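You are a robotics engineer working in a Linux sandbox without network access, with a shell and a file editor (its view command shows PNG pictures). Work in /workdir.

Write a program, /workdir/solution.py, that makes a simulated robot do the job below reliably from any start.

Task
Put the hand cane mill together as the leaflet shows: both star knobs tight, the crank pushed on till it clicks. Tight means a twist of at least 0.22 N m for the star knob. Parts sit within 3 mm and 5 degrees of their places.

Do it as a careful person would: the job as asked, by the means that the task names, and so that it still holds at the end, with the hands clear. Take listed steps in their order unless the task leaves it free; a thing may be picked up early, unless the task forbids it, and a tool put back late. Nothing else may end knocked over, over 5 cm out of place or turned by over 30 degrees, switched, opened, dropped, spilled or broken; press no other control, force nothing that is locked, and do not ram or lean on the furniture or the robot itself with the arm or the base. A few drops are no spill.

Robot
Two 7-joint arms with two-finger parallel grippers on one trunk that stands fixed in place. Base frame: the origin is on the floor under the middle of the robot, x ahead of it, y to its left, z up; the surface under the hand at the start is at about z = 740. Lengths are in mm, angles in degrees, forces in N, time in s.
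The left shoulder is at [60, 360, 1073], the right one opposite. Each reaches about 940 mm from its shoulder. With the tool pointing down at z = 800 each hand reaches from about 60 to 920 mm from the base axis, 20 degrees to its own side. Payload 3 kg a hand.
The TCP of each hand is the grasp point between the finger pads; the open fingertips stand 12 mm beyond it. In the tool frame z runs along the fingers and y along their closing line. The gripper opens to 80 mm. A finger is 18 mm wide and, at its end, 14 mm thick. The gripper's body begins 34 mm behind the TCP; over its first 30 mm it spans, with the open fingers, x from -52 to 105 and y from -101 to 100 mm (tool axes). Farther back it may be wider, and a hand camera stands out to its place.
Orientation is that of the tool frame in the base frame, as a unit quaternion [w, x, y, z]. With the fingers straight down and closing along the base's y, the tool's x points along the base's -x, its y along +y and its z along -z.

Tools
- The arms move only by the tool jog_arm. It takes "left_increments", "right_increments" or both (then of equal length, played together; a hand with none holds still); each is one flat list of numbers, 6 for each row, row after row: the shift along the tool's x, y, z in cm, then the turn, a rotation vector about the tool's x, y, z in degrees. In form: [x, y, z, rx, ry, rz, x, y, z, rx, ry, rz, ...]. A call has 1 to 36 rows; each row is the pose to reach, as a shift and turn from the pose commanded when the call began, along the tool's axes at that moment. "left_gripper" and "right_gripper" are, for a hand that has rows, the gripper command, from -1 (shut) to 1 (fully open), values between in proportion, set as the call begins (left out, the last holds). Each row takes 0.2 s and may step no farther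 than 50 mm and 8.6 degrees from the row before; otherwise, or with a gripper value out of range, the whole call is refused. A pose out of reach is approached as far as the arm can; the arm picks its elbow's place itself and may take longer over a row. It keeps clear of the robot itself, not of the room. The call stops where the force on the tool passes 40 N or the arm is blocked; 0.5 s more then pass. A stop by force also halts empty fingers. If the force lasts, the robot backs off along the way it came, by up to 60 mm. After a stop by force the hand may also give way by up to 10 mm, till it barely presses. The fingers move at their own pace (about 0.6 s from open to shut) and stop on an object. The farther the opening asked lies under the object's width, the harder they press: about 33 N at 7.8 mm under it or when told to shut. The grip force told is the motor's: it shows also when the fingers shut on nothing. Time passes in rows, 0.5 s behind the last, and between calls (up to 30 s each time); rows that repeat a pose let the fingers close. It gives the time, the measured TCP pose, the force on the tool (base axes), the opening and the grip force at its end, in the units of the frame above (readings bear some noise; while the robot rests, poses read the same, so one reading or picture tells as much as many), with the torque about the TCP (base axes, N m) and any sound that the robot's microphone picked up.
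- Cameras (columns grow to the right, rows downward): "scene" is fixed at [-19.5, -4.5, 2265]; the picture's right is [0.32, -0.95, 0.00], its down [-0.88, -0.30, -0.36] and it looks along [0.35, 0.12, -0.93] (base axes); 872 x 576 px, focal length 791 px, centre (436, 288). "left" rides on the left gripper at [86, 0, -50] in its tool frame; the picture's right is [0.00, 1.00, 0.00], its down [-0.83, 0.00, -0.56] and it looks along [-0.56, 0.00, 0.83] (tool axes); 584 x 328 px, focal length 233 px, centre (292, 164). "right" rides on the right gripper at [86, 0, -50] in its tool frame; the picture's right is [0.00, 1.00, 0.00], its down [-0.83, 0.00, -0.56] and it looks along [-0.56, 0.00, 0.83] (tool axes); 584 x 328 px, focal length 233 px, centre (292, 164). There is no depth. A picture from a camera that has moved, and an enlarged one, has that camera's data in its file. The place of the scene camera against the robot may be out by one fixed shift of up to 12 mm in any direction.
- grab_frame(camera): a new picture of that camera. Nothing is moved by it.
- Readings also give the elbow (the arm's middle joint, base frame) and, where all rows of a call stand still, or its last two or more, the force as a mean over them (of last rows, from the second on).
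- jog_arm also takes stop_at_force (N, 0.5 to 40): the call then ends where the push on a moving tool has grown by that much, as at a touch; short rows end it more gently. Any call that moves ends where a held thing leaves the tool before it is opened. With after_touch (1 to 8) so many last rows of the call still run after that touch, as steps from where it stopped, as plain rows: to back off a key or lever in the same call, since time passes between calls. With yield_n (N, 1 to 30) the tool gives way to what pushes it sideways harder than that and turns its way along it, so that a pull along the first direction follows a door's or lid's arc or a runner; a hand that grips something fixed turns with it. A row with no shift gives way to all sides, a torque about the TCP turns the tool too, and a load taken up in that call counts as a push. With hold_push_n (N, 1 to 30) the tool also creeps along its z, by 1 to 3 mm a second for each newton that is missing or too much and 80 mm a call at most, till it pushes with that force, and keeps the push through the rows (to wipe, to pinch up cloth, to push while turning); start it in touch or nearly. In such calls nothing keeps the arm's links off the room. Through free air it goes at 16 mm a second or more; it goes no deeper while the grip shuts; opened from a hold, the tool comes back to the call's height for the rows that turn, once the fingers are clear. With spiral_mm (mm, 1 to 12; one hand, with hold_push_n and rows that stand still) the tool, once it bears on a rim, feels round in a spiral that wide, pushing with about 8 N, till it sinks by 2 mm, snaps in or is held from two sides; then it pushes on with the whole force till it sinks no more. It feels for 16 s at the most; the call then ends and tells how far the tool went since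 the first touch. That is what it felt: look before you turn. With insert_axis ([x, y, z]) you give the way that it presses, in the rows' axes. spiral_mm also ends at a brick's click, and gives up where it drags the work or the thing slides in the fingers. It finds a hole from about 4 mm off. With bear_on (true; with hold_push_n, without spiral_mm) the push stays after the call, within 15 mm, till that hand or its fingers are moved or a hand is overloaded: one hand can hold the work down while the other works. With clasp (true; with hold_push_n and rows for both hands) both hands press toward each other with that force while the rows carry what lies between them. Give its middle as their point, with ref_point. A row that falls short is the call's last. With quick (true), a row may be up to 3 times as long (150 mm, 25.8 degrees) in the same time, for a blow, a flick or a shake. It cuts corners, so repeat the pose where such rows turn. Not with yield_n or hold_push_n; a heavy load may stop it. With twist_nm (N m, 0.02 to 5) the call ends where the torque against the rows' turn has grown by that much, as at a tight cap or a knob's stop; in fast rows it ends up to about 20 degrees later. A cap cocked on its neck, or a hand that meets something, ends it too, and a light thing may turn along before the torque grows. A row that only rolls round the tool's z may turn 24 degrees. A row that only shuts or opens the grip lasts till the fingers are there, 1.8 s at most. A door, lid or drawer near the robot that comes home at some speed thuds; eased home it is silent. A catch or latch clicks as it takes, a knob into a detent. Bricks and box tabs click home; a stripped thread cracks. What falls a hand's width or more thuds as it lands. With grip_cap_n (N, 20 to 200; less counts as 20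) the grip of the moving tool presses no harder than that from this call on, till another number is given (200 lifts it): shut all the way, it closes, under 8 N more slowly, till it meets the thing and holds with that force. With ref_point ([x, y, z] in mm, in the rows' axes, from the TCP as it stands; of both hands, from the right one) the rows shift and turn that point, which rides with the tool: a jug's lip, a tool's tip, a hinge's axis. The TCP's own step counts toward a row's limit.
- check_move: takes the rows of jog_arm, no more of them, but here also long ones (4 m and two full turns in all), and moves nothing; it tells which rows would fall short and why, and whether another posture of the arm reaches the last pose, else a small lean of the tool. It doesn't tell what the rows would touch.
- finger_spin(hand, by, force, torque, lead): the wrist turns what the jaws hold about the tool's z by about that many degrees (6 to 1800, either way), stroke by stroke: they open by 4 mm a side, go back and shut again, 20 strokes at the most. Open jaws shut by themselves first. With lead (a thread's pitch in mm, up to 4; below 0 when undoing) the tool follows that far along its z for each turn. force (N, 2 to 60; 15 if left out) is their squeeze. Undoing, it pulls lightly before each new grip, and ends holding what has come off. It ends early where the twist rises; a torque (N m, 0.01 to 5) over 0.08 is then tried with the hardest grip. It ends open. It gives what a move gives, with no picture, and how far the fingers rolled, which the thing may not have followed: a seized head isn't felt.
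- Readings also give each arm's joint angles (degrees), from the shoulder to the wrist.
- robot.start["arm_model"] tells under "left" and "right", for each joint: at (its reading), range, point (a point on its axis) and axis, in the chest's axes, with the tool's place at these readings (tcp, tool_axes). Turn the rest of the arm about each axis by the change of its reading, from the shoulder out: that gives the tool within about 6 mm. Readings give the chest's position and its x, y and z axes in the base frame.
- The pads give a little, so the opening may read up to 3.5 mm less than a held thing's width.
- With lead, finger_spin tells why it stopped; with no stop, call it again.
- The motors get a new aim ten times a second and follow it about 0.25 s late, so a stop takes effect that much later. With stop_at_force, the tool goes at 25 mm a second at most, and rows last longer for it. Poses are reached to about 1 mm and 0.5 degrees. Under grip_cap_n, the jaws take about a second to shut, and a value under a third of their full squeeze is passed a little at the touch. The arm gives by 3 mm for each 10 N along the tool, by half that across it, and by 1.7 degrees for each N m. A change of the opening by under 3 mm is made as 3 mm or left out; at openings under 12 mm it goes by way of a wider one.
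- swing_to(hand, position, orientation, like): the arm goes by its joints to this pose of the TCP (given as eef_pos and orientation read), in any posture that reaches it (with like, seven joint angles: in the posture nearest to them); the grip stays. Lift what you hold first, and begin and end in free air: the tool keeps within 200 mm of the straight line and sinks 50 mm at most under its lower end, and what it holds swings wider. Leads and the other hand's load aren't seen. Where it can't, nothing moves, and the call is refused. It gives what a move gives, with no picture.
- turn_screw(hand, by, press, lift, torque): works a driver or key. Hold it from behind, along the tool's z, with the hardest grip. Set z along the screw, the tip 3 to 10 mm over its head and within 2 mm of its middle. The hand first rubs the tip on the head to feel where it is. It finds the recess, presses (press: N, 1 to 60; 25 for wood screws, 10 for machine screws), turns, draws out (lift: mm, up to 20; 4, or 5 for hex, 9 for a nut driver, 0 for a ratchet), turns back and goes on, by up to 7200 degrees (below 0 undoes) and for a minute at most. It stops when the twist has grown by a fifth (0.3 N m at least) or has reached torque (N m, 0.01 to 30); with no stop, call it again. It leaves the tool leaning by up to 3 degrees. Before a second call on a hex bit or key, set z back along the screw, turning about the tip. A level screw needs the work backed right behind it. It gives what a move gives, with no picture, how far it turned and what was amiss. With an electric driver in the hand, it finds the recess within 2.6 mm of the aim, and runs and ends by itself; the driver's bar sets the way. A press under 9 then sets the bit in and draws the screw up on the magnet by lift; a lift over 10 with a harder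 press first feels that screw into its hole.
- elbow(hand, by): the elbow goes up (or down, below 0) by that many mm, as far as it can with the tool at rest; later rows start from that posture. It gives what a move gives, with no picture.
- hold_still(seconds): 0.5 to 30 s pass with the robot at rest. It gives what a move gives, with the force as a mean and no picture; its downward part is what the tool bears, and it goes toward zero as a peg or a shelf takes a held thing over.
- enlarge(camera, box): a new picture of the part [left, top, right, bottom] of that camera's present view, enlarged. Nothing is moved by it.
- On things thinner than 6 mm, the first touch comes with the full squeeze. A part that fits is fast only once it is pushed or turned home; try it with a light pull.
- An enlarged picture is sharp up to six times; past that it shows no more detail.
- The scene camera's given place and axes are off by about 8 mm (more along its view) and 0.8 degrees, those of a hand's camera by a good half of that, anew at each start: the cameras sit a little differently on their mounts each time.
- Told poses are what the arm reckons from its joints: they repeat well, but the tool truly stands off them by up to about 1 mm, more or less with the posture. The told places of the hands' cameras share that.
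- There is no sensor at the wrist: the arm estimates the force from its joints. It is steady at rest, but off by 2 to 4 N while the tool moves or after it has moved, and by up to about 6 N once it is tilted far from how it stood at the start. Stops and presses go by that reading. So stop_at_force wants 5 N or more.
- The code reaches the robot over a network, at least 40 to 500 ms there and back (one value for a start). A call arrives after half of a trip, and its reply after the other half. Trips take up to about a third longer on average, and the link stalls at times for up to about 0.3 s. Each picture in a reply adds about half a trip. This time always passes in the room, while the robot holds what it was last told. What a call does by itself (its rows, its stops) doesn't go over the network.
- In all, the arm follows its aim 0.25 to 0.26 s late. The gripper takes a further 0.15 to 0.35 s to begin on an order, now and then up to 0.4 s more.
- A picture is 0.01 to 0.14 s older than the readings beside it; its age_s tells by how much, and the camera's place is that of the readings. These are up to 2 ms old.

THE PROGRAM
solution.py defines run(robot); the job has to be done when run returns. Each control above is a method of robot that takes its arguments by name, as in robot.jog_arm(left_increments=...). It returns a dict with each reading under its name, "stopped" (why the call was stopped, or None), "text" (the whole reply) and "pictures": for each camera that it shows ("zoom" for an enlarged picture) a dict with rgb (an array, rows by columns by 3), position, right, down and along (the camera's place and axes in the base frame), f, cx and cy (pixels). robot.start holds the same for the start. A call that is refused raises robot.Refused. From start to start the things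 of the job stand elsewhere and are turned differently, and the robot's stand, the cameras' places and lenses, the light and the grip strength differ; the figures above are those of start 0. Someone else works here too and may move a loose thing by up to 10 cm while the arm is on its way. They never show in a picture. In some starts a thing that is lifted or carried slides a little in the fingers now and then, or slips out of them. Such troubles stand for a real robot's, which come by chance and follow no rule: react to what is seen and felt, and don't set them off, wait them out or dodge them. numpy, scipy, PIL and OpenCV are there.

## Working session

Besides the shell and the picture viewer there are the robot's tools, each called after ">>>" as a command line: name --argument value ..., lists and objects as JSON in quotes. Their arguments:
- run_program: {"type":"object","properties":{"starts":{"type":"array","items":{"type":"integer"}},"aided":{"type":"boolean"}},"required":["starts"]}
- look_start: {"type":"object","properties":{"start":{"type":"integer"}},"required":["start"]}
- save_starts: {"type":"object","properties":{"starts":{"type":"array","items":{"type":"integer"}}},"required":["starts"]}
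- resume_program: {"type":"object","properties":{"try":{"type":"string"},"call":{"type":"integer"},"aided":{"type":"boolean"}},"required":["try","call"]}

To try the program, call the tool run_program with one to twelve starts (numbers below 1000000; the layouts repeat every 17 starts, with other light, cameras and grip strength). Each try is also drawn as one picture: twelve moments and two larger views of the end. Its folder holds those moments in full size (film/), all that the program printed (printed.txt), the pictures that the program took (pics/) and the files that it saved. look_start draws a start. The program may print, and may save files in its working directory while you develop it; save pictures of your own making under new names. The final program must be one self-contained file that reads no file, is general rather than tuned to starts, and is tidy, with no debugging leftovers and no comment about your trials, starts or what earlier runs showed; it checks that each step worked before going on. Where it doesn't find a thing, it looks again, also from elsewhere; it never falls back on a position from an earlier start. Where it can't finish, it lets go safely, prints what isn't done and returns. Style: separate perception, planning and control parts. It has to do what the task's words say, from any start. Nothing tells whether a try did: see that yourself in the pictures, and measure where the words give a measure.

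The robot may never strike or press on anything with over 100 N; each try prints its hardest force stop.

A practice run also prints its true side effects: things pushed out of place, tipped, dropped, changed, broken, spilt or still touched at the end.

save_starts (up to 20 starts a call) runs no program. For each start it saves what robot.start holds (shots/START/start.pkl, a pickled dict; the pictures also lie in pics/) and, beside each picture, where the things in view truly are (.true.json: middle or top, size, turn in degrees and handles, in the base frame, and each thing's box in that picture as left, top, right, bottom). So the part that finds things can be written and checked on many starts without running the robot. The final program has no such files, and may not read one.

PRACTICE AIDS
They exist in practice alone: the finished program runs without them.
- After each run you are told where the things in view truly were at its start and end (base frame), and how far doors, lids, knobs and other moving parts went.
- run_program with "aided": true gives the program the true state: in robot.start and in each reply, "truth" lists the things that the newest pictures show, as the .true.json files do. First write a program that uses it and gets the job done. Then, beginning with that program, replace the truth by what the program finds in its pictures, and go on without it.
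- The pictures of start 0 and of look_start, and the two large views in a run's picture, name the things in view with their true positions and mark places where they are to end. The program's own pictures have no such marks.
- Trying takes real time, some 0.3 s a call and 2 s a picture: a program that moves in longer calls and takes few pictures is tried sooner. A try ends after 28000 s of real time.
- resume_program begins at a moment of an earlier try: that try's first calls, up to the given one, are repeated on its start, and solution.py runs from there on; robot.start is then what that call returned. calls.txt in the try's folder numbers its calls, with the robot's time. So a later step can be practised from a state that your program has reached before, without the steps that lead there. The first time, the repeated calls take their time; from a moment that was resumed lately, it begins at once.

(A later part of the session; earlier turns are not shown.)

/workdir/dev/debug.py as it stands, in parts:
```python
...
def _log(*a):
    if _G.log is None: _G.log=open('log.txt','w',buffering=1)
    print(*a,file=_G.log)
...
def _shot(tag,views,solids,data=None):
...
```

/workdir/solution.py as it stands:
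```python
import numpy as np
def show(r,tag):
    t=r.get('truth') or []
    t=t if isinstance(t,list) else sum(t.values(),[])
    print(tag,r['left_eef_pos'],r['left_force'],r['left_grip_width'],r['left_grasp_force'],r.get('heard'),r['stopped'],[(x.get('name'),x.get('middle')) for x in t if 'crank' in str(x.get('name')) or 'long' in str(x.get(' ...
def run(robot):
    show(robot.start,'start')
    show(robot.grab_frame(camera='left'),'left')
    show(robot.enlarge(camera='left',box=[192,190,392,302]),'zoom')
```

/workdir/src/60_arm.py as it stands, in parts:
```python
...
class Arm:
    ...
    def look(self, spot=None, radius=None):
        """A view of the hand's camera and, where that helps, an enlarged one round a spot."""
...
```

```bash
cd /workdir && cat src/70_job.py
```

```text
# =============================================================================
# Job
# =============================================================================

ATTEMPTS, PATIENCE = 30, 2000.0
TWIST, TIGHT_TWIST = 0.45, 0.3
CLICK = ("snap", "click")


class Job:
    def __init__(self, robot):
        self.arms = {hand: Arm(robot, hand) for hand in ("left", "right")}
        self.overhead = Camera(robot, "scene") if View(robot.start["pictures"]["scene"]).is_overhead() else None
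        self.scene = Scene()
        self.planner = Planner(self.scene, {hand: arm.linkage for hand, arm in self.arms.items()})
        self.filled = {}
        self.fastened = set()
        self.transfer = None

    @property
    def time(self):
        return max(arm.reply["time"] for arm in self.arms.values())

    def arm_solids(self):
        return [solid for arm in self.arms.values() for solid in arm.solids]

    # Getting about

    def travel(self, arm, goal, opening=None):
        for other in self.arms.values():
            if other is not arm:
                self.park(other)
        if arm.is_at(arm.rest, 20, 10):
            arm.swing(arm.linkage.aloft(goal))
        self.carry(arm, goal, opening)
        arm.raise_elbow()

    def carry(self, arm, goal, opening=None):
        carried = [(hand_shape(round(opening or arm.opening)), np.eye(4))]
        if arm.held:
            carried.append((arm.held.kind.shape, arm.within))
        solids = self.scene.solids(arm.held) + self.scene.strangers
        arm.move(route(arm.linkage, arm.joints, arm.pose, goal, carried, solids), opening=opening)

    def park(self, arm):
        if not arm.is_at(arm.rest, 20, 10):
            self.carry(arm, arm.linkage.aloft(arm.pose))
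            arm.swing(arm.rest)

    def park_both(self):
        for arm in self.arms.values():
            self.park(arm)

    # Finding things

    def overviews(self):
        """Cameras with their views of the whole table: the one overhead, if any, then the hands' from high up."""
        if self.overhead:
            self.park_both()
            yield self.overhead, self.overhead.view(self.arm_solids())
        for arm in sorted(self.arms.values(), key=lambda arm: -arm.camera.clarity):
            self.park_both()
            arm.release(80)
            arm.swing(arm.lookout)
            yield arm.camera, arm.look()[0]

    def prepare(self):
        """Finds the frame, gauges the cameras on it and takes stock of the table."""
        if not any(self.scene.find_frame(camera, overview) and all(map(self.calibrate, self.arms.values()))
                   for camera, overview in self.overviews()):
            raise Setback("the mill's frame is not to be seen")
        self.park_both()
        if self.overhead and not self.overhead.align(self.overhead.view(self.arm_solids()), self.scene.frame):
            self.overhead = None
        for camera, overview in self.overviews():
            if self.scene.take_stock(camera, overview):
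                break

    def calibrate(self, arm):
        """Finds the error of a hand's camera by looking at the frame from three sides."""
        frame, views = self.scene.frame, []
        facing = arm.linkage.bearing(frame.pose)[0]
        for angle, opening in ((-80, 70), (0, 40), (80, 16)):
            self.travel(arm, shift(*frame.pose[:3, 3]) @ turn(z=facing + angle) @ shift(-30, 0, 225) @ DOWN, opening)
            views += arm.look()
        correction, pose = calibrate(views, search(views[1:2], FRAME, frame.pose, 40, 6).pose)
        seen = rated(views, FRAME, pose)
        if seen.convinces:
            arm.camera.correction = correction
            arm.camera.clarity = np.clip(arm.camera.clarity * seen.score / SHARP_MATCH, 0.6, 1)
            frame.pose = pose
            arm.camera.balance(views, frame)
        return seen.convinces

    def walk_round(self, thing):
        """Wide and close views of a hand camera from several sides of where a thing may be, the freest last."""
        arms = sorted(self.arms.values(), key=lambda arm: arm.linkage.bearing(thing.pose)[1] / arm.camera.clarity ** 2)
        arm, poses = max(((arm, self.planner.vantages(arm.hand, thing)) for arm in arms), key=lambda pair: len(pair[1]))
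        looks = []
        for pose in reversed(poses):
            with suppress(Setback):
                self.travel(arm, pose, 80)
                looks.append(arm.look(thing.middle, thing.kind.shape.radius + 25))
        return [look[0] for look in looks], [look[-1] for look in looks]

    def examine(self, thing):
        """Works out how a part lies, given about where it is. Tells whether it is there."""
        homes = [seat.homes(self.scene)[0] for seat in self.open_seats() if seat.kind is thing.kind]
        guesses = [thing.pose, *(home for home in homes if apart(home, thing.pose)[0] < 40)]
        _, views = self.walk_round(thing)
        self.scene.forget(thing)
        return bool(views) and self.scene.identify(views, thing.kind, thing.spot, guesses)

    def hunt(self, kind):
        """Looks for a missing part with the hand cameras: where it was last, at the mill, then all over the table."""
        def supposed(spot):
            return Thing(kind, shift(*spot - kind.patch[0]), doubtful=True)

        likely = [spot[:2] for spot in (self.scene.last_seen.get(kind), self.scene.frame.middle) if spot is not None]
        grid = itertools.product((450, 720), (-450, -150, 150, 450))
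        for place in likely + sorted(grid, key=lambda point: np.linalg.norm(point - likely[0])):
            views, _ = self.walk_round(supposed(np.r_[place, TABLE + 20]))
            if views and any(self.examine(supposed(spot)) for spot in self.scene.leads(views, kind, place)):
                return
        self.scene.mirages.clear()
        raise Setback(f"a {kind.name} is nowhere to be seen")

    def verify(self, kind):
        """Examines the doubtful parts of a kind. Tells whether none of that kind is missing then."""
        for thing in self.scene.loose(kind):
            if thing.doubtful and thing in self.scene.things:
                self.examine(thing)
        return not self.scene.missing([kind])

    def account_for(self, kind):
        """Brings the scene up to date, till it is known how all parts of a kind lie."""
        glance = [(self.overhead, self.overhead.view(self.arm_solids()))] if self.overhead else []
        for camera, overview in itertools.chain(glance, self.overviews()):
            self.scene.refresh(camera, overview)
            if self.verify(kind):
                return
        for _ in self.scene.missing(family_of(kind)):
            if self.scene.missing([kind]):
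                self.hunt(kind)

    # Handling parts

    def take(self, arm, transfer):
        """Takes hold of a part; tells whether it lay as the plan took it to."""
        thing, grip, hold = transfer.thing, transfer.grip, transfer.take
        thing.pose = hold.pose
        self.travel(arm, stand_off(hold.pose @ grip.pose, grip), hold.opening)
        views = arm.look(thing.middle, thing.kind.shape.radius + 12)
        seen = self.scene.inspect(views, thing)
        if not (seen.convinces or seen.score > FAIR_MATCH and in_place(seen.pose, [thing.pose])):
            raise Mislaid(thing, "is no longer as it was")
        if seen.kind is not thing.kind or apart(seen.pose, thing.pose)[1] > 45:
            self.examine(thing)
            return False
        thing.pose = hold.pose = seen.pose
        tool = thing.pose @ grip.pose
        for other in self.scene.things:
            if other.loose and other is not thing and room(hand_shape(hold.opening), tool, [other.solid], 12) < 12:
                self.scene.touch_up(views[:1], other)
        if np.isinf(crowding(hold.opening, tool, grip, self.scene.solids(thing)) + self.planner.strain(arm.hand, tool)):
            return False
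        arrived = arm.feel([stand_off(tool, grip), tool]) < 2
        if arrived and thing.kind is CRANK and transfer.seat:
            # The fingers go back against the crank's arm, so that their tips stay off the bearing blocks.
            arm.feel([shift(*-1.5 * thing.pose[:3, 1]) @ arm.pose] * 3)
        if not (arrived and arm.grasp(thing, grip)):
            arm.release(hold.opening)
            raise Mislaid(thing, "was not where the fingers reached for it")
        return True

    def sight(self, arm):
        """Measures how the held part sits in the fingers. Gives the views, or none if they don't show it."""
        thing = arm.held
        views = arm.look(thing.middle, thing.kind.shape.radius + 8)
        seen = held_pose(views, thing, arm.pose, arm.opening, self.scene.solids(thing))
        if seen.score < FAIR_MATCH:
            return []
        thing.pose, arm.within = seen.pose, inverse(arm.pose) @ seen.pose
        return views

    def put_down(self, arm, grip, hold):
        thing, tool = arm.held, hold.pose @ grip.pose
        self.travel(arm, shift(z=45) @ tool)
        seen = self.sight(arm) and grip.play < ROUGH
        if seen and workable(true := hold.pose @ inverse(arm.within), hold.opening):
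            tool = true
        arm.feel([shift(z=30) @ tool, shift(z=-1) @ tool], 3)
        arm.release(hold.opening)
        thing.doubtful = not seen or hold.pose[2, 2] < 0.999 or not in_place(thing.pose, [hold.pose])
        thing.pose = hold.pose
        arm.move([stand_off(tool, grip)], 20)

    def guide(self, arm, start, end):
        """Moves the held part straight from one pose to another, feeling for the way where it catches."""
        axis = unit((end - start)[:3, 3])
        arm.aim(start, axis)
        for radius in (3, 5, None):
            left = arm.slide(end[:3, 3], axis, 5 if apart(start, end)[0] > 30 else 2.5)
            if left < (3 + PITCH if arm.held.kind is KNOB else 3):
                return
            if radius:
                arm.spiral(axis, radius)
        raise Setback(f"the {arm.held.kind.name} stuck {left:.0f} mm short of where it was to go")

    def bring_home(self, arm, transfer, way_out):
        """Takes the held part from station to station into its seat, and notes the way out."""
        base, seat, thing = self.scene.fitted(transfer.seat.base), transfer.seat, transfer.thing
        place = inverse(base.pose) @ transfer.leave.pose
        arm.lift()
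        self.travel(arm, base.pose @ shift(*seat.stations[0]) @ place @ inverse(arm.within))
        for here, there in zip(seat.stations, seat.stations[1:]):
            way_out.insert(0, arm.pose)
            views = self.sight(arm)
            tool, solids = transfer.leave.pose @ inverse(arm.within), self.scene.solids(thing)
            if not views or np.isinf(release_height(seat, tool, transfer.leave.opening, solids, gap=-0.5)):
                raise Setback(f"the {thing.kind.name} does not sit in the fingers as it should")
            if there is seat.stations[-1] and seat.slide:
                there = (*there[:2], min(release_height(seat, tool, transfer.leave.opening, solids), seat.slide) or -1)
            origin = self.scene.remeasure(views, base)
            self.guide(arm, origin @ shift(*here) @ place, origin @ shift(*there) @ place)

    def withdraw(self, arm):
        """Lets go of a part in the mill and takes the hand back out."""
        arm.release(self.transfer.leave.opening)
        rise = max(TABLE + ABOVE_ALL + 25 - arm.pose[2, 3], 40)
        arm.move([arm.pose @ shift(z=-5), arm.pose @ shift(z=-rise)], 15)

    def wiggle(self, arm, home):
        """Moves the held pan or sieve round its play about a pose, and sets it down there.
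        That takes the pan off a lug on which it may rest, and the sieve nudges the pan along with it."""
        corners = [home @ shift(1.8 * x, 1.5 * y, 1) for x, y in ((1, 1), (-1, 1), (-1, -1), (1, -1))]
        arm.feel([corner @ inverse(arm.within) for corner in corners for _ in range(3)], force=12)
        arm.aim(home @ shift(z=1), home[:3, 2])
        arm.slide(apply(home, (0, 0, -0.5)), -home[:3, 2], 2)

    def centre(self, arm):
        """Sets the held pan or sieve down in the middle of the frame."""
        middle = self.scene.remeasure(self.sight(arm) or arm.look(), self.scene.frame) @ PAN_SEAT.pose
        if arm.held.kind is SIEVE:
            self.scene.fitted(PAN).pose = middle
            middle = middle @ self.transfer.seat.pose
        self.wiggle(arm, min(arm.held.kind.twins(middle), key=lambda twin: apart(twin, arm.held.pose)[1]))

    def true_up(self, arm, release_pose):
        """Takes hold of the sieve again and shifts the pan with it, if they are seen to be off the middle."""
        sieve = self.transfer.thing
        error = self.scene.pan_error(arm.look(sieve.middle, SIEVE.shape.radius + 8))
        if np.linalg.norm(error) > 1.5:
            goal = shift(*-error) @ release_pose
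            way_in = [at_height(goal, arm.pose[2, 3]), shift(z=30) @ goal, shift(z=20) @ release_pose, release_pose]
            if arm.feel(way_in) < 2 and arm.grasp(sieve, self.transfer.grip):
                self.wiggle(arm, goal @ arm.within)
            self.withdraw(arm)

    def screw_on(self, arm):
        """Spins the held knob down its stud till it is tight."""
        knob = arm.held
        stopped = next(filter(None, (arm.spin(TWIST) for _ in range(5))), "")
        slip = re.search(r"at about ([\d.]+) N m", stopped)
        if not (float(slip[1]) >= TIGHT_TWIST if slip else "torque" in stopped):
            raise Mislaid(knob, "did not come tight")

    def tuck_in(self, arm):
        """Dips one corner of the held cover into its pocket, slides it against the rim and stands the cover up."""
        for side in SIDES * 2:
            views = self.sight(arm)
            if not views:
                break
            home = self.scene.remeasure(views, self.scene.frame) @ self.transfer.seat.pose
            arm.feel([pose @ inverse(arm.within) for pose in tucking(home, side) for _ in range(2)], 2.5, 12)
            if arm.way_left(home[:3, 3], -home[:3, 2]) < 2.2:
                return
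            arm.feel([shift(z=12) @ arm.pose])
        raise Setback("the gear cover did not go into its pocket")

    def press_hub(self, arm, home):
        """Lets go of the crank on its shaft, presses on the end of its hub with shut fingers, and holds it again."""
        crank, grip, opening = self.transfer.thing, self.transfer.grip, self.transfer.leave.opening
        behind, beyond = (shift(z=-3) @ home @ shift(y=depth) @ grip.pose for depth in (-44, -4))
        arm.release(opening)
        arm.hop(behind, 0)
        for stride, force in ((1.2, 28), (0.6, 35)):
            arm.feel([beyond], stride, force)
            if arm.heard(*CLICK):
                crank.pose = home @ shift(y=1.5)
                return arm.hop(crank.pose @ grip.pose, opening) and arm.grasp(crank, grip)
        raise Mislaid(crank, "did not click")

    def click_home(self, arm, home):
        """Pushes the held crank on till it clicks, and presses it on if it slides in the fingers before that."""
        arm.slide(apply(home, (0, 28, 0)), home[:3, 1], 1.5, 28)
        if not arm.heard(*CLICK):
            self.press_hub(arm, home)

    def push_on(self, arm):
        """Clicks the held crank home, and with it draws the roller back to the middle of its play."""
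        home = self.transfer.leave.pose
        self.click_home(arm, home)
        if arm.held:
            arm.feel([shift(*-length * home[:3, 1]) @ arm.pose for length in (2, 2, 3.5, 3.5, 3.5)], force=12)
            if arm.heard("pop"):
                self.click_home(arm, home)

    def insert(self, arm, transfer):
        """Fits the held part. A knob that already sits on its stud is only turned."""
        seat, thing, way_out = transfer.seat, transfer.thing, []
        finish = {PAN: self.centre, SIEVE: self.centre, KNOB: self.screw_on, COVER: self.tuck_in, CRANK: self.push_on}
        try:
            if thing.kind is not KNOB or np.linalg.norm((thing.pose - transfer.leave.pose)[:2, 3]) > 3:
                self.bring_home(arm, transfer, way_out)
            if thing.kind in finish:
                finish[thing.kind](arm)
                self.fastened.add(seat)
        except Setback:
            if arm.held and way_out:
                arm.feel(way_out, force=25)
            raise
        release_pose = arm.pose
        thing.pose, thing.doubtful = seat.homes(self.scene)[0], True
        self.withdraw(arm)
        if thing.kind is SIEVE:
            self.true_up(arm, release_pose)
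        self.check(arm, seat, thing)

    def check(self, arm, seat, thing):
        """Looks whether a part is in its seat, if need be from other sides."""
        for pose in [None, *self.planner.vantages(arm.hand, thing)]:
            if pose is not None:
                self.travel(arm, pose, 80)
            views = arm.look(thing.middle, thing.kind.shape.radius + 8)
            if self.scene.confirm(views, thing, seat.homes(self.scene)):
                return self.fill(seat, thing)
        raise Mislaid(thing, "is not to be seen in its place")

    def fill(self, seat, thing):
        thing.loose, self.filled[seat] = False, thing
        if thing.kind not in (PAN, KNOB, CRANK):
            thing.pose = seat.homes(self.scene)[0]

    # The steps

    def open_seats(self):
        """The empty seats of the first step that is not done."""
        return next(filter(None, ([seat for seat in step if seat not in self.filled] for step in LEAFLET_STEPS)), [])

    def advance(self, seats):
        """Does the next thing towards filling some seats."""
        kind = seats[0].kind
        self.account_for(kind)
        for seat, thing in itertools.product(seats, self.scene.loose(kind)):
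            if any(in_place(twin, seat.homes(self.scene)) for twin in kind.twins(thing.pose)):
                if seat in self.fastened or kind not in (KNOB, CRANK):
                    return self.fill(seat, thing)
        self.transfer = transfer = self.planner.next_transfer(seats)
        arm = self.arms[transfer.hand]
        if transfer.thing.doubtful:
            self.examine(transfer.thing)
        elif not self.take(arm, transfer):
            return
        elif transfer.seat:
            self.insert(arm, transfer)
        else:
            arm.lift()
            self.put_down(arm, transfer.grip, transfer.leave)

    def recover(self):
        """Puts down what a hand still holds, and gets the arms out of the way."""
        for arm in self.arms.values():
            if arm.held:
                self.put_down(arm, self.transfer.grip, self.planner.refuge(self.transfer))
        self.park_both()

    def do_step(self, step):
        setback, deadline = None, self.time + PATIENCE
        for _ in range(ATTEMPTS):
            try:
                if setback:
                    self.recover()
                self.advance(self.open_seats())
                setback = None
            except Setback as latest:
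                setback = latest
                if isinstance(setback, Mislaid):
                    self.scene.forget(setback.thing)
            if all(seat in self.filled for seat in step):
                return
            if self.time > deadline:
                break
        raise setback or Setback(f"the {step[0].kind.name} could not be brought to hand")

    def assemble(self):
        self.prepare()
        while step := self.open_seats():
            self.do_step(step)

    def stand_clear(self):
        """Sets down whatever is still held and takes the hands away."""
        try:
            self.recover()
        except Setback:
            for arm in self.arms.values():
                with suppress(Setback):
                    if arm.held:
                        arm.feel([at_height(arm.pose, TABLE)])
                        arm.release(min(arm.opening + 12, 80))
                    arm.jog([at_height(arm.pose, TABLE + 340)], 15)


def run(robot):
    job = Job(robot)
    try:
        job.assemble()
    except Setback as setback:
        print(f"Stopped: {setback}.")
    finally:
        job.stand_clear()
        undone = [seat.kind.name for step in LEAFLET_STEPS for seat in step if seat not in job.filled]
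        print(f"Not fitted: {', '.join(undone)}." if undone else "The mill is put together.")
```

```bash
cd /workdir && cat src/60_arm.py && cat src/40_steps.py
```

```text
# =============================================================================
# Control
# =============================================================================

TOUCH = 8.0
SHUT = 0.4


class Arm:
    """One arm with its gripper and camera. It keeps track of its pose and of what it holds."""

    def __init__(self, robot, hand):
        self.robot = robot
        self.hand = hand
        self.linkage = Linkage(robot.start, hand)
        self.camera = Camera(robot, hand)
        self.reply = robot.start
        self.pose = self.measured
        self.lens = inverse(self.pose) @ View(robot.start["pictures"][hand]).told
        self.held = None
        self.within = np.eye(4)
        outward = self.linkage.side
        self.rest = shift(*self.linkage.shoulder + (40, 330 * outward, 60)) @ turn(z=60 * outward) @ DOWN
        high_eye = shift(500, 120 + 180 * outward, TABLE + 700) @ turn(y=-15) @ turn(z=90) @ DOWN
        self.lookout = high_eye @ inverse(self.lens)

    def reading(self, name):
        return np.array(self.reply[f"{self.hand}_{name}"])

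    @property
    def measured(self):
        pose = shift(*self.reading("eef_pos"))
        pose[:3, :3] = Rotation.from_quat(np.roll(self.reading("orientation"), -1)).as_matrix()
        return pose

    @property
    def joints(self):
        return self.reading("joint angles")

    @property
    def opening(self):
        return round(float(self.reading("grip_width")), 1)

    @property
    def solids(self):
        return [self.linkage.solid(self.joints), (hand_shape(round(self.opening)), self.pose)]

    def call(self, control, **arguments):
        try:
            self.reply = getattr(self.robot, control)(**arguments)
        except self.robot.Refused as refusal:
            raise Setback(f"the {self.hand} arm refused a move: {refusal}") from refusal
        self.pose = self.measured
        if self.held:
            self.held.pose = self.pose @ self.within
            if self.opening <= SHUT:
                thing, self.held = self.held, None
                raise Mislaid(thing, "slipped out of the fingers")
        return self.reply["stopped"] or ""

    def heard(self, *sounds):
        return any(sound in (self.reply.get("heard") or "") for sound in sounds)

    def is_at(self, pose, distance, angle):
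        return np.less(apart(self.pose, pose), (distance, angle)).all()

    def jog(self, poses, stride=40.0, opening=None, **options):
        """Takes the tool through some poses and tells why it was stopped, if it was."""
        rows = []
        for start, end in zip([self.pose, *poses], poses):
            count = int(max(np.divide(apart(start, end), (stride, 8)))) + 1
            rows += [blend(start, end, (k + 1) / count) for k in range(count)]
        if opening is not None:
            options[f"{self.hand}_gripper"] = opening / 40 - 1
        batch = list(itertools.takewhile(lambda row: apart(self.pose, row)[1] < 170, rows[:36]))
        increments = np.array([unscrew(inverse(self.pose) @ row) for row in batch]) * [0.1, 0.1, 0.1, 1, 1, 1]
        stopped = self.call("jog_arm", **{f"{self.hand}_increments": increments.ravel().tolist()}, **options)
        if stopped or len(batch) == len(rows) or not self.is_at(batch[-1], 30, 6):
            return stopped
        return self.jog(rows[len(batch):], stride * 1.1, **options)

    def move(self, poses, stride=40.0, opening=None):
        """A move through free air."""
        stopped = self.jog(poses, stride, opening)
        if stopped or not self.is_at(poses[-1], 6, 3):
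            raise Setback(f"the {self.hand} hand did not arrive: {stopped or 'out of reach'}")

    def feel(self, poses, stride=5.0, force=TOUCH):
        """A slow move that ends at a touch. Tells how far short of its end it stayed."""
        stopped = self.jog(poses, stride, stop_at_force=force)
        short = apart(self.pose, poses[-1])[0]
        return short if stopped or short > 5 else 0.0

    def hop(self, pose, opening):
        """Draws the empty fingers back and brings them down at a pose close by. Tells whether they got there."""
        self.move([self.pose @ shift(z=-30)], 15)
        self.move([pose @ shift(z=-30)] * 3, 15, opening)
        return self.feel([pose]) < 2

    def aim(self, pose, axis):
        """Brings the held part to a pose, most exactly across the axis along which it is to go on."""
        self.feel([pose @ inverse(self.within)] * 2)
        for _ in range(4):
            error = (pose - self.held.pose)[:3, 3]
            error -= axis * (error @ axis)
            if np.linalg.norm(error) < 0.45:
                return
            self.feel([shift(*error) @ self.pose])

    def slide(self, point, axis, stride, force=TOUCH):
        """Moves the held part along an axis till it is level with a point. Tells how much of the way is left."""
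        self.feel([shift(*axis * self.way_left(point, axis)) @ self.pose], stride, force)
        return self.way_left(point, axis)

    def way_left(self, point, axis):
        return (point - self.held.pose[:3, 3]) @ axis

    def spiral(self, axis, radius):
        """Feels round for the opening on whose rim the held part bears."""
        self.jog([self.pose] * 3, hold_push_n=TOUCH, spiral_mm=radius, insert_axis=(axis @ self.pose[:3, :3]).tolist())

    def swing(self, pose):
        """A move by the joints high over the table, which leaves the arm in an easy posture.
        Where the robot finds no such way, the hand first goes a part of it on an arc."""
        orientation = np.roll(Rotation.from_matrix(pose[:3, :3]).as_quat(), 1)
        for _ in range(8):
            try:
                return self.call("swing_to", hand=self.hand, position=pose[:3, 3].tolist(),
                                 orientation=orientation.tolist(), like=self.linkage.posture(pose).tolist())
            except Setback:
                self.move(self.linkage.way_across(self.joints, self.pose, pose)[:10])
                self.raise_elbow()

    def raise_elbow(self):
        if abs(self.joints[2]) > 25:
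            self.call("elbow", hand=self.hand, by=300)

    def grasp(self, thing, grip):
        """Shuts the fingers and tells whether they hold something of the expected width."""
        soft = thing.kind is BUFFER
        self.jog([self.pose], opening=0, grip_cap_n=20 if soft else 200)
        if max(grip.width - grip.play - (10 if soft else 4.5), SHUT) < self.opening < grip.width + grip.play + 3:
            x, _, z = (inverse(self.pose) @ thing.pose @ grip.pose)[:3, 3]
            self.held, self.within = thing, shift(x, 0, z) @ inverse(grip.pose)
        return self.held is not None

    def lift(self):
        self.move([shift(z=height) @ self.pose for height in (6, HOVER)], 15)

    def spin(self, twist):
        """Turns a knob down its thread. Tells why that was stopped, if it was."""
        self.held = None
        return self.call("finger_spin", hand=self.hand, by=1800, force=15, torque=twist, lead=PITCH)

    def release(self, opening):
        self.held = None
        self.jog([self.pose], opening=opening)

    def look(self, spot=None, radius=None):
        """A view of the hand's camera and, where that helps, an enlarged one round a spot."""
        view = self.camera.view()
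        self.pose = view.told @ inverse(self.lens)
        if self.held:
            self.held.pose = self.pose @ self.within
        view.blockers = [(fingers_shape(self.opening), self.pose)]
        close = view if spot is None else self.camera.close_up(view, spot, radius)
        return [view] if close is view else [view, close]


# =============================================================================
# Planning
# =============================================================================


class Setback(Exception):
    """Something did not go as planned; the step may be tried again."""


class Mislaid(Setback):
    """A part is not where it was taken to be."""

    def __init__(self, thing, how):
        super().__init__(f"the {thing.kind.name} {how}")
        self.thing = thing


@dataclass(frozen=True, eq=False)
class Seat:
    """A part's place in the axes of its base, the offsets from it at which the hand stops to look
    on the way in, and how far the part may slide home by itself where the hand can't follow."""
    kind: Kind
    pose: np.ndarray
    stations: tuple
    slide: float = 0.0
    base: Kind = FRAME

    def entries(self, scene):
        """The poses in which the part can be put in."""
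        pose = scene.fitted(self.base).pose @ self.pose
        return [pose, pose @ DOWN] if self.kind is CRANK else self.kind.twins(pose)

    def homes(self, scene):
        """The poses in which the part may end: a knob stops at any angle, and the crank swings down."""
        pose = scene.fitted(self.base).pose @ self.pose
        if self.kind is CRANK:
            return [pose @ turn(y=90 + angle) for angle in sorted(range(-30, 31, 2), key=abs)]
        if self.kind.period < 180:
            return [pose @ turn(z=angle) for angle in range(0, int(self.kind.period), 4)]
        return [pose]


def lowered(kind, pose, heights, base=FRAME):
    return Seat(kind, pose, tuple((0, 0, height - pose[2, 3]) for height in heights), base=base)


def in_slots(kind, level, entry, slide):
    """On its way down a slot, a part uses the play to keep off the ends of the rollers."""
    return [Seat(kind, shift(0, side * UPRIGHT, level) @ turn(z=90),
                 ((0, 0, ABOVE_ALL - level), (0, 0, entry - level), (0, 0.6 * side * (kind is not BUFFER), -1)), slide)
            for side in SIDES]


def tucking(home, side):
    """The poses by which the cover goes into its pocket: a back corner dips in first, and its foot
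    is kept against the rim while it is stood up. Each stage is a shift and a turn of that corner."""
    corner = shift(-16, 36 * side)
    stages = [(3, -2.2, 13, -3, -9), (3, -2.2, 2.7, -3, -9), (-2.5, 2.5, 2.7, -3, -9), (-3, 2.2, 2.7, 0, -9),
              (-4, 1, 2.7, 0, -4.5), (-5, 0, 2, 0, 0), (0, 0, -1, 0, 0)]
    return [home @ corner @ screw([x, y * side, z, roll * side, pitch, 0]) @ inverse(corner)
            for x, y, z, roll, pitch in stages]


LOWER_AXIS, UPPER_AXIS = 72.0, 121.0
ABOVE_ALL = STUD_TOP + 22
THREAD_TOP = 172.6
PAN_SEAT = lowered(PAN, shift(z=PLATE) @ turn(z=90), (ABOVE_ALL, 24, PLATE - 1))
LEAFLET_STEPS = [
    [PAN_SEAT],
    [lowered(SIEVE, shift(z=PAN_LEDGE), (ABOVE_ALL, 30, PAN_LEDGE - 1), base=PAN)],
    in_slots(LOW_BLOCK, LOWER_AXIS - 18, POST_TOP + 4, 80),
    [lowered(SHORT_ROLLER, shift(z=LOWER_AXIS), (ABOVE_ALL + 20, LOWER_AXIS + 28, LOWER_AXIS - 1))],
    in_slots(TALL_BLOCK, LOWER_AXIS, POST_TOP + 4, 30),
    [lowered(LONG_ROLLER, shift(z=UPPER_AXIS), (ABOVE_ALL + 20, UPPER_AXIS + 28, UPPER_AXIS - 1))],
    in_slots(PINNED_BLOCK, UPPER_AXIS, POST_TOP + 4, 22),
    in_slots(BUFFER, UPPER_AXIS + 18, UPPER_AXIS + 35, 6),
    [lowered(BRIDGE, shift(z=POST_TOP) @ turn(z=90), (ABOVE_ALL, STUD_TOP + 4, POST_TOP - 1))],
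    [lowered(KNOB, shift(side * STUD, side * UPRIGHT, POST_TOP + 10), (ABOVE_ALL, STUD_TOP + 4, THREAD_TOP - 1.5))
     for side in SIDES],
    [Seat(COVER, shift(0, POCKET, PLATE) @ turn(z=-90), ((0, 8, 200), (0, 8, 40), (0, 0, 16)))],
    [Seat(CRANK, shift(0, 21 - LONG_SHAFT, UPPER_AXIS), ((0, -48, 0), (0, -26, 0), (0, -11, 0)))],
]


@dataclass(frozen=True, eq=False)
class Grip:
    """The tool's pose in a part's axes, the width between the pads, and by how much that may turn out otherwise."""
    pose: np.ndarray
    width: float
    play: float = 0.0


def from_above(width, point, headings, offsets=(0,)):
    return [Grip(shift(*point) @ turn(z=angle) @ DOWN @ shift(x=offset), width)
            for angle in headings for offset in offsets]


def about_pads(pads, angle, tilt):
    """The tool's pose with the middle of its pads at a point, at some heading and tilt about the closing line."""
    return shift(*pads) @ turn(z=angle) @ DOWN @ turn(y=tilt) @ shift(z=-5)


def all_round(width, points, headings, play=0.0):
    """Grips from every side about a closing line."""
    return [Grip(about_pads(point, angle, tilt), width, play)
            for point, angle, tilt in itertools.product(points, headings, range(-180, 180, 6))]


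def block_moving_grips(height):
    deep, shallow = (6.8, height - 6.8), (height - 0.5,)
    return (all_round(25, itertools.product([0], (-9, 0, 9), deep), [90])
            + all_round(38, itertools.product((-10, 10), [0], deep), [0], 1)
            + all_round(25, itertools.product([0], (-15, 15), shallow), [90], 3)
            + all_round(38, itertools.product((-15, -6, 6, 15), [0], shallow), [0], 3))


def pan_moving_grips():
    """By a wall or, where it stands on its side, from its bottom to its rim."""
    across = all_round(23.5, itertools.product((-37, 37), [11.75], (0, 48)), [0, 180], 2)
    return (all_round(2.5, [(0, 53.75, 22)], [0, 180]) + all_round(2.5, [(41.75, 0, 17)], [90, -90])
            + [replace(grip, pose=turn(x=90) @ grip.pose) for grip in across])


def roller_moving_grips():
    return all_round(43.6, [(0, 12, 0)], [90, -90]) + all_round(43.6, [(0, -14, 0), (0, 34, 0)], [90, -90], 8)


def rough_grips(thing):
    """Grips at any heading over a small part's middle; the part may turn as the fingers shut."""
    corners = apply(thing.pose, thing.kind.shape.corners)
    pads = (*thing.middle[:2], corners[:, 2].max() - 6.5)
    tools = [about_pads(pads, angle, tilt) for angle in range(0, 360, 15) for tilt in range(-45, 46, 15)]
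    grips = [Grip(inverse(thing.pose) @ tool, 2 * abs((corners - pads) @ tool[:3, 1]).max(), ROUGH) for tool in tools]
    return [grip for grip in grips if grip.width < 72]


ROUGH = 30.0

# The grips with which a part can be put into its seat.
FITTING_GRIPS = {
    PAN: from_above(2.5, (0, 53.75, 26.5), [0, 180]),
    SIEVE: from_above(4.8, (0, 0, 17.5), [0], (4.3, 2, 6.6)),
    LOW_BLOCK: from_above(25, (0, 0, 20.8), [90], (-10, 10)),
    TALL_BLOCK: from_above(25, (0, 0, 50), [90], (-10, 10)),
    PINNED_BLOCK: from_above(25, (0, 0, 20.8), [90], (-8, 8)),
    SHORT_ROLLER: from_above(43.6, (0, 4, 3), [-90]),
    LONG_ROLLER: from_above(43.6, (0, 4, 3), [-90]),
    BUFFER: from_above(22, (0, 0, 18), [0]),
    BRIDGE: from_above(58, (0, 0, 13.5), [0]),
    KNOB: from_above(32.5, (0, 0, 24), [90]),
    COVER: from_above(72, (-7, 0, 145), [0]),
    CRANK: [Grip(side @ shift(0, -7.5, 9.5) @ turn(x=21) @ turn(z=-90) @ DOWN, 24) for side in (turn(), DOWN)],
}

# Further grips, with which a part can be moved to a better place on the table.
MOVING_GRIPS = {
    PAN: pan_moving_grips(),
    SIEVE: all_round(4.8, [(0, 0, 14)], [0]) + all_round(76.4, itertools.product([0], (-40, -20, 20, 40), [1.4]), [90]),
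    LOW_BLOCK: block_moving_grips(17.8),
    TALL_BLOCK: block_moving_grips(49),
    PINNED_BLOCK: block_moving_grips(17.8) + all_round(8, [(0, 0, 27)], range(0, 180, 30), 4),
    SHORT_ROLLER: roller_moving_grips(),
    LONG_ROLLER: roller_moving_grips(),
    BUFFER: all_round(22, [(0, 0, 11)], [0]),
    BRIDGE: (all_round(58, [(0, 0, 10.5)], [0])
             + all_round(58, itertools.product((-45, -22, 22, 45), [0], [10.5]), [0], 8)),
    KNOB: all_round(32.5, [(0, 0, 20)], [90]) + all_round(36, [(0, 0, 17), (0, 0, 21)], [0], 3),
    COVER: (all_round(72, itertools.product([0], [0], (133, 10, 72)), [0, 180])
            + all_round(32, itertools.product([0], (-30, 30), (133, 10, 72)), [90, -90], 2)
            + all_round(2, itertools.product([9], (-35, 35), (110, 25, 72)), [0, 180], 6)),
    CRANK: all_round(7, [(55, -20, 0)], [0, 180]) + all_round(22.8, [(88.7, -42, 0)], [90, -90], 3),
}
```

```bash
cd /workdir && cat dev/build.sh && ls dev && tail -n +1 dev/x[4-9].py dev/x1[0-9].py 2>/dev/null | head -120; cat dev/hooks.py
```

```text
#!/bin/bash
# build.sh final | build.sh [STOP] [RESUME_PKL] [EXP]
cd /workdir
cat src/*.py > solution.py
if [ "$1" != final ]; then
  cat dev/debug.py >> solution.py
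  R=${2:+/workdir/$2}; X=${3:+/workdir/$3}
  echo "_STOP=${1:-99}; _RESUME='$R'; _EXP='$X'" >> solution.py
fi
python3 -c "exec(open('solution.py').read())"
ba0.py
build.sh
c1.py
c2.py
c3.py
c4.py
c5.py
c6.py
cov.py
ctx.sh
d1.py
d2.py
d3.py
debug.py
dims.py
dims2.py
dv.py
e1.py
e2.py
e3.py
e4.py
ev.py
fin.py
final_v5.py
final_v8.py
hooks.py
lay0.pkl
lay1.pkl
lay10.pkl
lay11.pkl
lay2.pkl
lay3.pkl
lay4.pkl
lay5.pkl
lay6.pkl
lay7.pkl
lay8.pkl
lay9.pkl
lg.sh
lib.py
m1.py
m2.py
m3.py
marg.py
mont.py
mounts1.pkl
p1.py
p2.py
pv.py
py
s1.py
s2.py
scene0.pkl
scene1.pkl
scene10.pkl
scene11.pkl
scene2.pkl
scene3.pkl
scene4.pkl
scene5.pkl
scene6.pkl
scene7.pkl
scene8.pkl
scene9.pkl
sl.py
src_v1
src_v2
src_v3
src_v4
src_v5
src_v6
src_v7
src_v8
stats.py
sub.py
t.py
track.py
w1.py
w2.py
w3.py
x1.py
x2.py
x3.py
x4.py
x5.py
x9.py
xlib.py
==> dev/x4.py <==
def _retest(r,b,job,step):
    if step[0].kind is not KNOB: return
    def knobs(): return [(x['centre'],x['yaw']) for x in _G.truth or [] if 'knob' in x['name']]
    for seat in [s for s in job.filled if s.kind is KNOB]:
        knob=job.filled[seat]; arm=job.arms['left']; grip=FITTING_GRIPS[KNOB][0]
        hold=job.planner.table_hold('left',KNOB.twins(knob.pose),grip,job.scene.solids(knob)); tool=hold.pose@grip.pose
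        job.travel(arm,shift(z=65)@tool,hold.opening)
        arm.look(); a=knobs()
        arm.feel([tool]); arm.jog([arm.pose],opening=0); s=arm.spin(0.25); n=arm.reply.get('fingers rolled'); arm.release(46); arm.move([shift(z=65)@arm.pose],15)
        arm.look(); _log('RETEST',s,n,a,knobs())
_wrap(Job,'do_step',None,_retest)

==> dev/x5.py <==
_wig=Job.wiggle; _n=[0]
def _w2(self,arm,home):
    if arm.held.kind is SIEVE and not _n[0]:
        _n[0]=1; home=shift(0,3.5*(1 if int(home[0,3])%2 else -1),0)@home
    _wig(self,arm,home)
Job.wiggle=_w2
_chk=Job.check
def _c2(self,arm,seat,thing):
    if thing.kind is SIEVE: self.scene.pan_error(arm.look(thing.middle,72))
    return _chk(self,arm,seat,thing)
Job.check=_c2

==> dev/x9.py <==
for arm in job.arms.values():
    arm.reply=robot.start; arm.pose=arm.measured
pan=job.scene.loose(PAN)[0]; pan.pose=shift(*job.scene.frame.middle)@shift(z=100); job.scene.forget(pan)
job.park_both()
job.do_step(job.open_seats()); job.do_step(job.open_seats()); job.park_both()
def _state(s,seats):
    _G.job=s; i=[k for k,x in enumerate(LEAFLET_STEPS) if seats[0] in x][0]
    if all(x in s.filled for x in seats): return
    s.__dict__.pop('prepare',None); _dump(s,f'state{i:02d}_c{_G.n}.pkl'); _log(f'==== STEP {i} {seats[0].kind.name} call {_G.n} t {_G.t}')
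    if i>=_STOP: raise SystemExit('stop')
_wrap(Job,'do_step',_state)
_wrap(Job,'prepare',lambda s:setattr(_G,'job',s))
_wrap(Setback,'__init__',lambda s,*a:_log('!! SETBACK',*a))
_wrap(Scene,'take_stock',None,lambda r,b,s,c,v:_log('stock',c.name,_shot('stock',[v],s.solids()+s.strangers),' '.join(f"{t.kind.name[:4]}{t.score*100:.0f}" for t in s.things),'strangers',[(_v(sh.middle[:2],0),round(sh.radius)) for sh,_ in s.strangers]))
_wrap(Scene,'refresh',lambda s,*a:list(s.things),lambda r,b,s,c,v:[_log('refresh',c.name,'gone' if t in b else 'new',t.kind.name,_v(t.middle,0),'%.2f'%t.score,'up',_v(t.pose[2,:3]),_tr(t)) for t in b+s.things if (t in b)!=(t in s.things)])
_wrap(globals(),'calibrate',None,lambda r,b,views,fr:_log('calib',_v(unscrew(r[0]),2),'frame',_v(unscrew(r[1]),2),'score %.2f'%rated(views,FRAME,r[1]).score,_shot('cal',views,[(FRAME.shape,r[1])],fr)))
_wrap(Camera,'align',None,lambda r,b,c,*a:_log('align',r,_v(unscrew(c.correction),2)))
_wrap(Scene,'inspect',None,lambda r,b,s,views,th:_log('inspect',th.kind.name[:6],'' if r.kind is th.kind else '->'+r.kind.name,'%.2f'%r.score,_d(th.pose,r.pose),_tr(r),_shot('insp',views,[r.solid],(s,th))))
_wrap(globals(),'held_pose',None,lambda r,b,views,th,tool,op,others:_log('held',th.kind.name[:6],'%.2f'%r.score,_v(unscrew(inverse(tool)@r.pose@inverse(th.pose)@tool)),_tr(r),_shot('held',views,[r.solid],(th,tool,others))))
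_wrap(Scene,'remeasure',None,lambda r,b,s,views,th:_log('remeasure',th.kind.name[:6],r is not th.pose,_d(th.pose,r)))
_wrap(Scene,'touch_up',lambda s,v,th:th.pose,lambda r,b,s,views,th:_log('touch_up',th.kind.name[:6],_d(b,th.pose)))
_wrap(Scene,'confirm',lambda s,v,th,*a:th.pose,lambda r,b,s,views,th,*a:_log('confirm',th.kind.name[:6],r,'%.2f'%th.score,'vis %.2f'%share_in_sight(views[0].eye,th,s.solids(th)+views[0].blockers),_d(b,th.pose),_tr(th),_shot('conf',views,[th.solid],(s,th,b))))
_wrap(Scene,'leads',None,lambda r,b,s,views,kind,place:_log('leads',kind.name[:6],[_v(p,0) for p in r],_shot('leads',views,[],(s,kind))))
_wrap(Scene,'identify',None,lambda r,b,s,views,kind,spot,g:_log('identify',kind.name[:6],_v(spot,0),r,*((s.things[-1].kind.name[:6],'%.2f'%s.things[-1].score,_v(s.things[-1].middle,0),'up',_v(s.things[-1].pose[2,:3],2),_tr(s.things[-1])) if r else ()),_shot('id',views,[s.things[-1].solid]*int(r),(s,kind,spot,g,r))))
_wrap(Planner,'next_transfer',None,lambda p,b,*a:_log('PLAN',p.thing.kind.name,p.hand,'seat' if p.seat else 'MOVE','from',_v(p.take.pose[:2,3],0),'to',_v(p.leave.pose[:3,3],0),'cost %.0f+%.0f'%(p.take.cost,p.leave.cost),'w',p.grip.width,'lean %.0f'%lean(p.take.pose@p.grip.pose)))
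_wrap(Scene,'pan_error',None,lambda r,b,*a:_log('pan_error',_v(r)))
```

```bash
cd /workdir && cat dev/debug.py | head -80; cat > dev/x6.py <<'EOF'
_gr=Arm.grasp
def _g2(self,thing,grip):
    r=_gr(self,thing,grip)
    if r and thing.kind is CRANK:
        self.jog([self.pose],opening=0,grip_cap_n=24)
    return r
Arm.grasp=_g2
_hop=Arm.hop
def _h2(self,pose,opening):
    _log('hop before',_shot('hop',self.look(),[]))
    r=_hop(self,pose,opening)
    _log('hop after',r,_shot('hop',self.look(),[]))
    return r
Arm.hop=_h2
del LEAFLET_STEPS[10]; del LEAFLET_STEPS[7:10]; del LEAFLET_STEPS[3]; del LEAFLET_STEPS[0:2]
EOF
bash dev/build.sh 99 "" dev/x6.py
```

```text
# ---------------- development hooks (not part of the final program) ----------------
import pickle as _pk, time as _tm, traceback as _tb, os as _os, io as _io, resource as _rs
cv2.setNumThreads(1)
np.set_printoptions(suppress=True, precision=2, linewidth=200)
class _G: log=None; n=0; pic=0; t=0; img=0; job=None; truth=None
def _log(*a):
    if _G.log is None: _G.log=open('log.txt','w',buffering=1)
    print(*a,file=_G.log)
def _v(x,d=1): return '['+' '.join(f'{v:.{d}f}' for v in np.ravel(x))+']'
class _Robot:
    def __init__(s,r): s._r=r; s.start=r.start; s.Refused=r.Refused
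    def __getattr__(s,name):
        def f(**kw):
            _G.n+=1
            try: r=getattr(s._r,name)(**kw)
            except s._r.Refused as e: _log(f'  {_G.n} {name} REFUSED',e); raise
            _G.t=r.get('time',_G.t); _G.truth=r.get('truth') or _G.truth
            if name not in('grab_frame','enlarge'):
                h=kw.get('hand') or ('left' if 'left_increments' in kw else 'right')
                inc=kw.get(h+'_increments',[]); opt={k.replace(h+'_',''):(round(v,2) if isinstance(v,float) else v) for k,v in kw.items() if not k.endswith('increments') and k not in('hand','position','orientation','like')}
                extra={k:v for k,v in r.items() if not k.startswith(('left_','right_','chest','text','truth','pictures','time')) and 'joints allow' not in k and not k.startswith('stopped in') and name!='elbow' and v is not None}
                _log(f"  {_G.n} {_G.t:.0f}s {h[0]} {name[:5]} n{len(inc)//6}",opt or '',_v(r[h+'_eef_pos']),'F',_v(r[h+'_force'],0),'M',_v(r[h+'_moment'],2),'w',r[h+'_grip_width'],'q',_v(r[h+'_joint angles'],0),('## '+str(extra).replace('the force on the tool changed by as much as was asked','TOUCH').replace('; the commanded pose is now the measured one','').replace('''; the commanded pose now lies on the row's line, as far along as the tool got''','')) if extra else '')
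            return r
        return f
_CONST={}
def _consts():
    if not _CONST:
        for k,v in list(globals().items()):
            if isinstance(v,Kind): _CONST['k'+v.name]=v; _CONST['s'+v.name]=v.shape
        for i,st in enumerate(LEAFLET_STEPS):
            for j,se in enumerate(st): _CONST[f'seat{i}_{j}']=se
    return _CONST
class _P(_pk.Pickler):
    def persistent_id(s,o):
        if isinstance(o,_Robot): return 'robot'
        if isinstance(o,(Kind,Shape,Seat)):
            for k,v in _consts().items():
                if v is o: return k
        if isinstance(o,Shape): return ('shape',[(p.corners,p.tint) for p in o.pieces],o.spacing)
        if isinstance(o,View): return ('view',cv2.imencode('.png',o.rgb)[1],o.told,o.pose,o.focal,o.centre,o.blockers,o.clarity,o.cast)
        if isinstance(o,type) and o.__name__ in globals() and o.__module__==Shape.__module__: return ('class',o.__name__)
class _U(_pk.Unpickler):
    robot=None
    def persistent_load(s,k):
        if k=='robot': return s.robot
        if isinstance(k,str): return _consts()[k]
        if k[0]=='class': return globals()[k[1]]
        if k[0]=='shape': return Shape([Piece(*p) for p in k[1]],k[2])
        v=View.__new__(View); v.rgb=cv2.imdecode(k[1],1); v.told,v.pose,v.focal,v.centre,v.blockers,v.clarity=(*k[2:],1.0)[:6]; v.cast=k[8] if len(k)>8 else np.float32([0,0]); v.size=np.array(v.rgb.shape[1::-1]); return v
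def _dump(o,f): _P(open(f,'wb')).dump(o)
def _undump(f,robot=None): u=_U(open(f,'rb')); u.robot=robot; return u.load()
def _shot(tag,views,solids,data=None):
    _os.makedirs('dbg',exist_ok=True); _G.img+=1; ims=[]
    for v in views:
        im=v.rgb[:,:,::-1]; im=np.clip(im*max(1,100/im.mean()),0,255).astype(np.uint8)
        for sh,po in solids:
            for u,w in v.outline(sh,po,most=1500)[1]+.5: im[int(w),int(u)]=(255,0,255)
        cv2.putText(im,f'{_G.img} {tag}',(3,12),0,.45,(0,255,255)); ims.append(im)
    cv2.imwrite(f'dbg/{_G.img:03d}.jpg',np.hstack(ims),[1,88])
    if data is not None: _dump((views,data),f'dbg/{_G.img:03d}.pkl')
    return f'<{_G.img}>'
def _wrap(owner,name,before=None,after=None):
    d=owner if isinstance(owner,dict) else None
    if not (name in d if d else hasattr(owner,name)): return
    f=d[name] if d else getattr(owner,name)
    def g(*a,**k):
        b=before(*a,**k) if before else None
        r=f(*a,**k)
        if after: after(r,b,*a,**k)
        return r
    if d: d[name]=g
    else: setattr(owner,name,g)
def _d(a,b): return _v(unscrew(inverse(a)@b))
def _tr(th):
    c=[x for x in _G.truth or [] if x['name']==th.kind.name]
    if not c: return ''
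    x=min(c,key=lambda x:np.linalg.norm(x['centre']-th.middle)); return f"truth-est {_v(x['centre']-th.middle)} tilt {x['tilt']}"
def _hooks():
```

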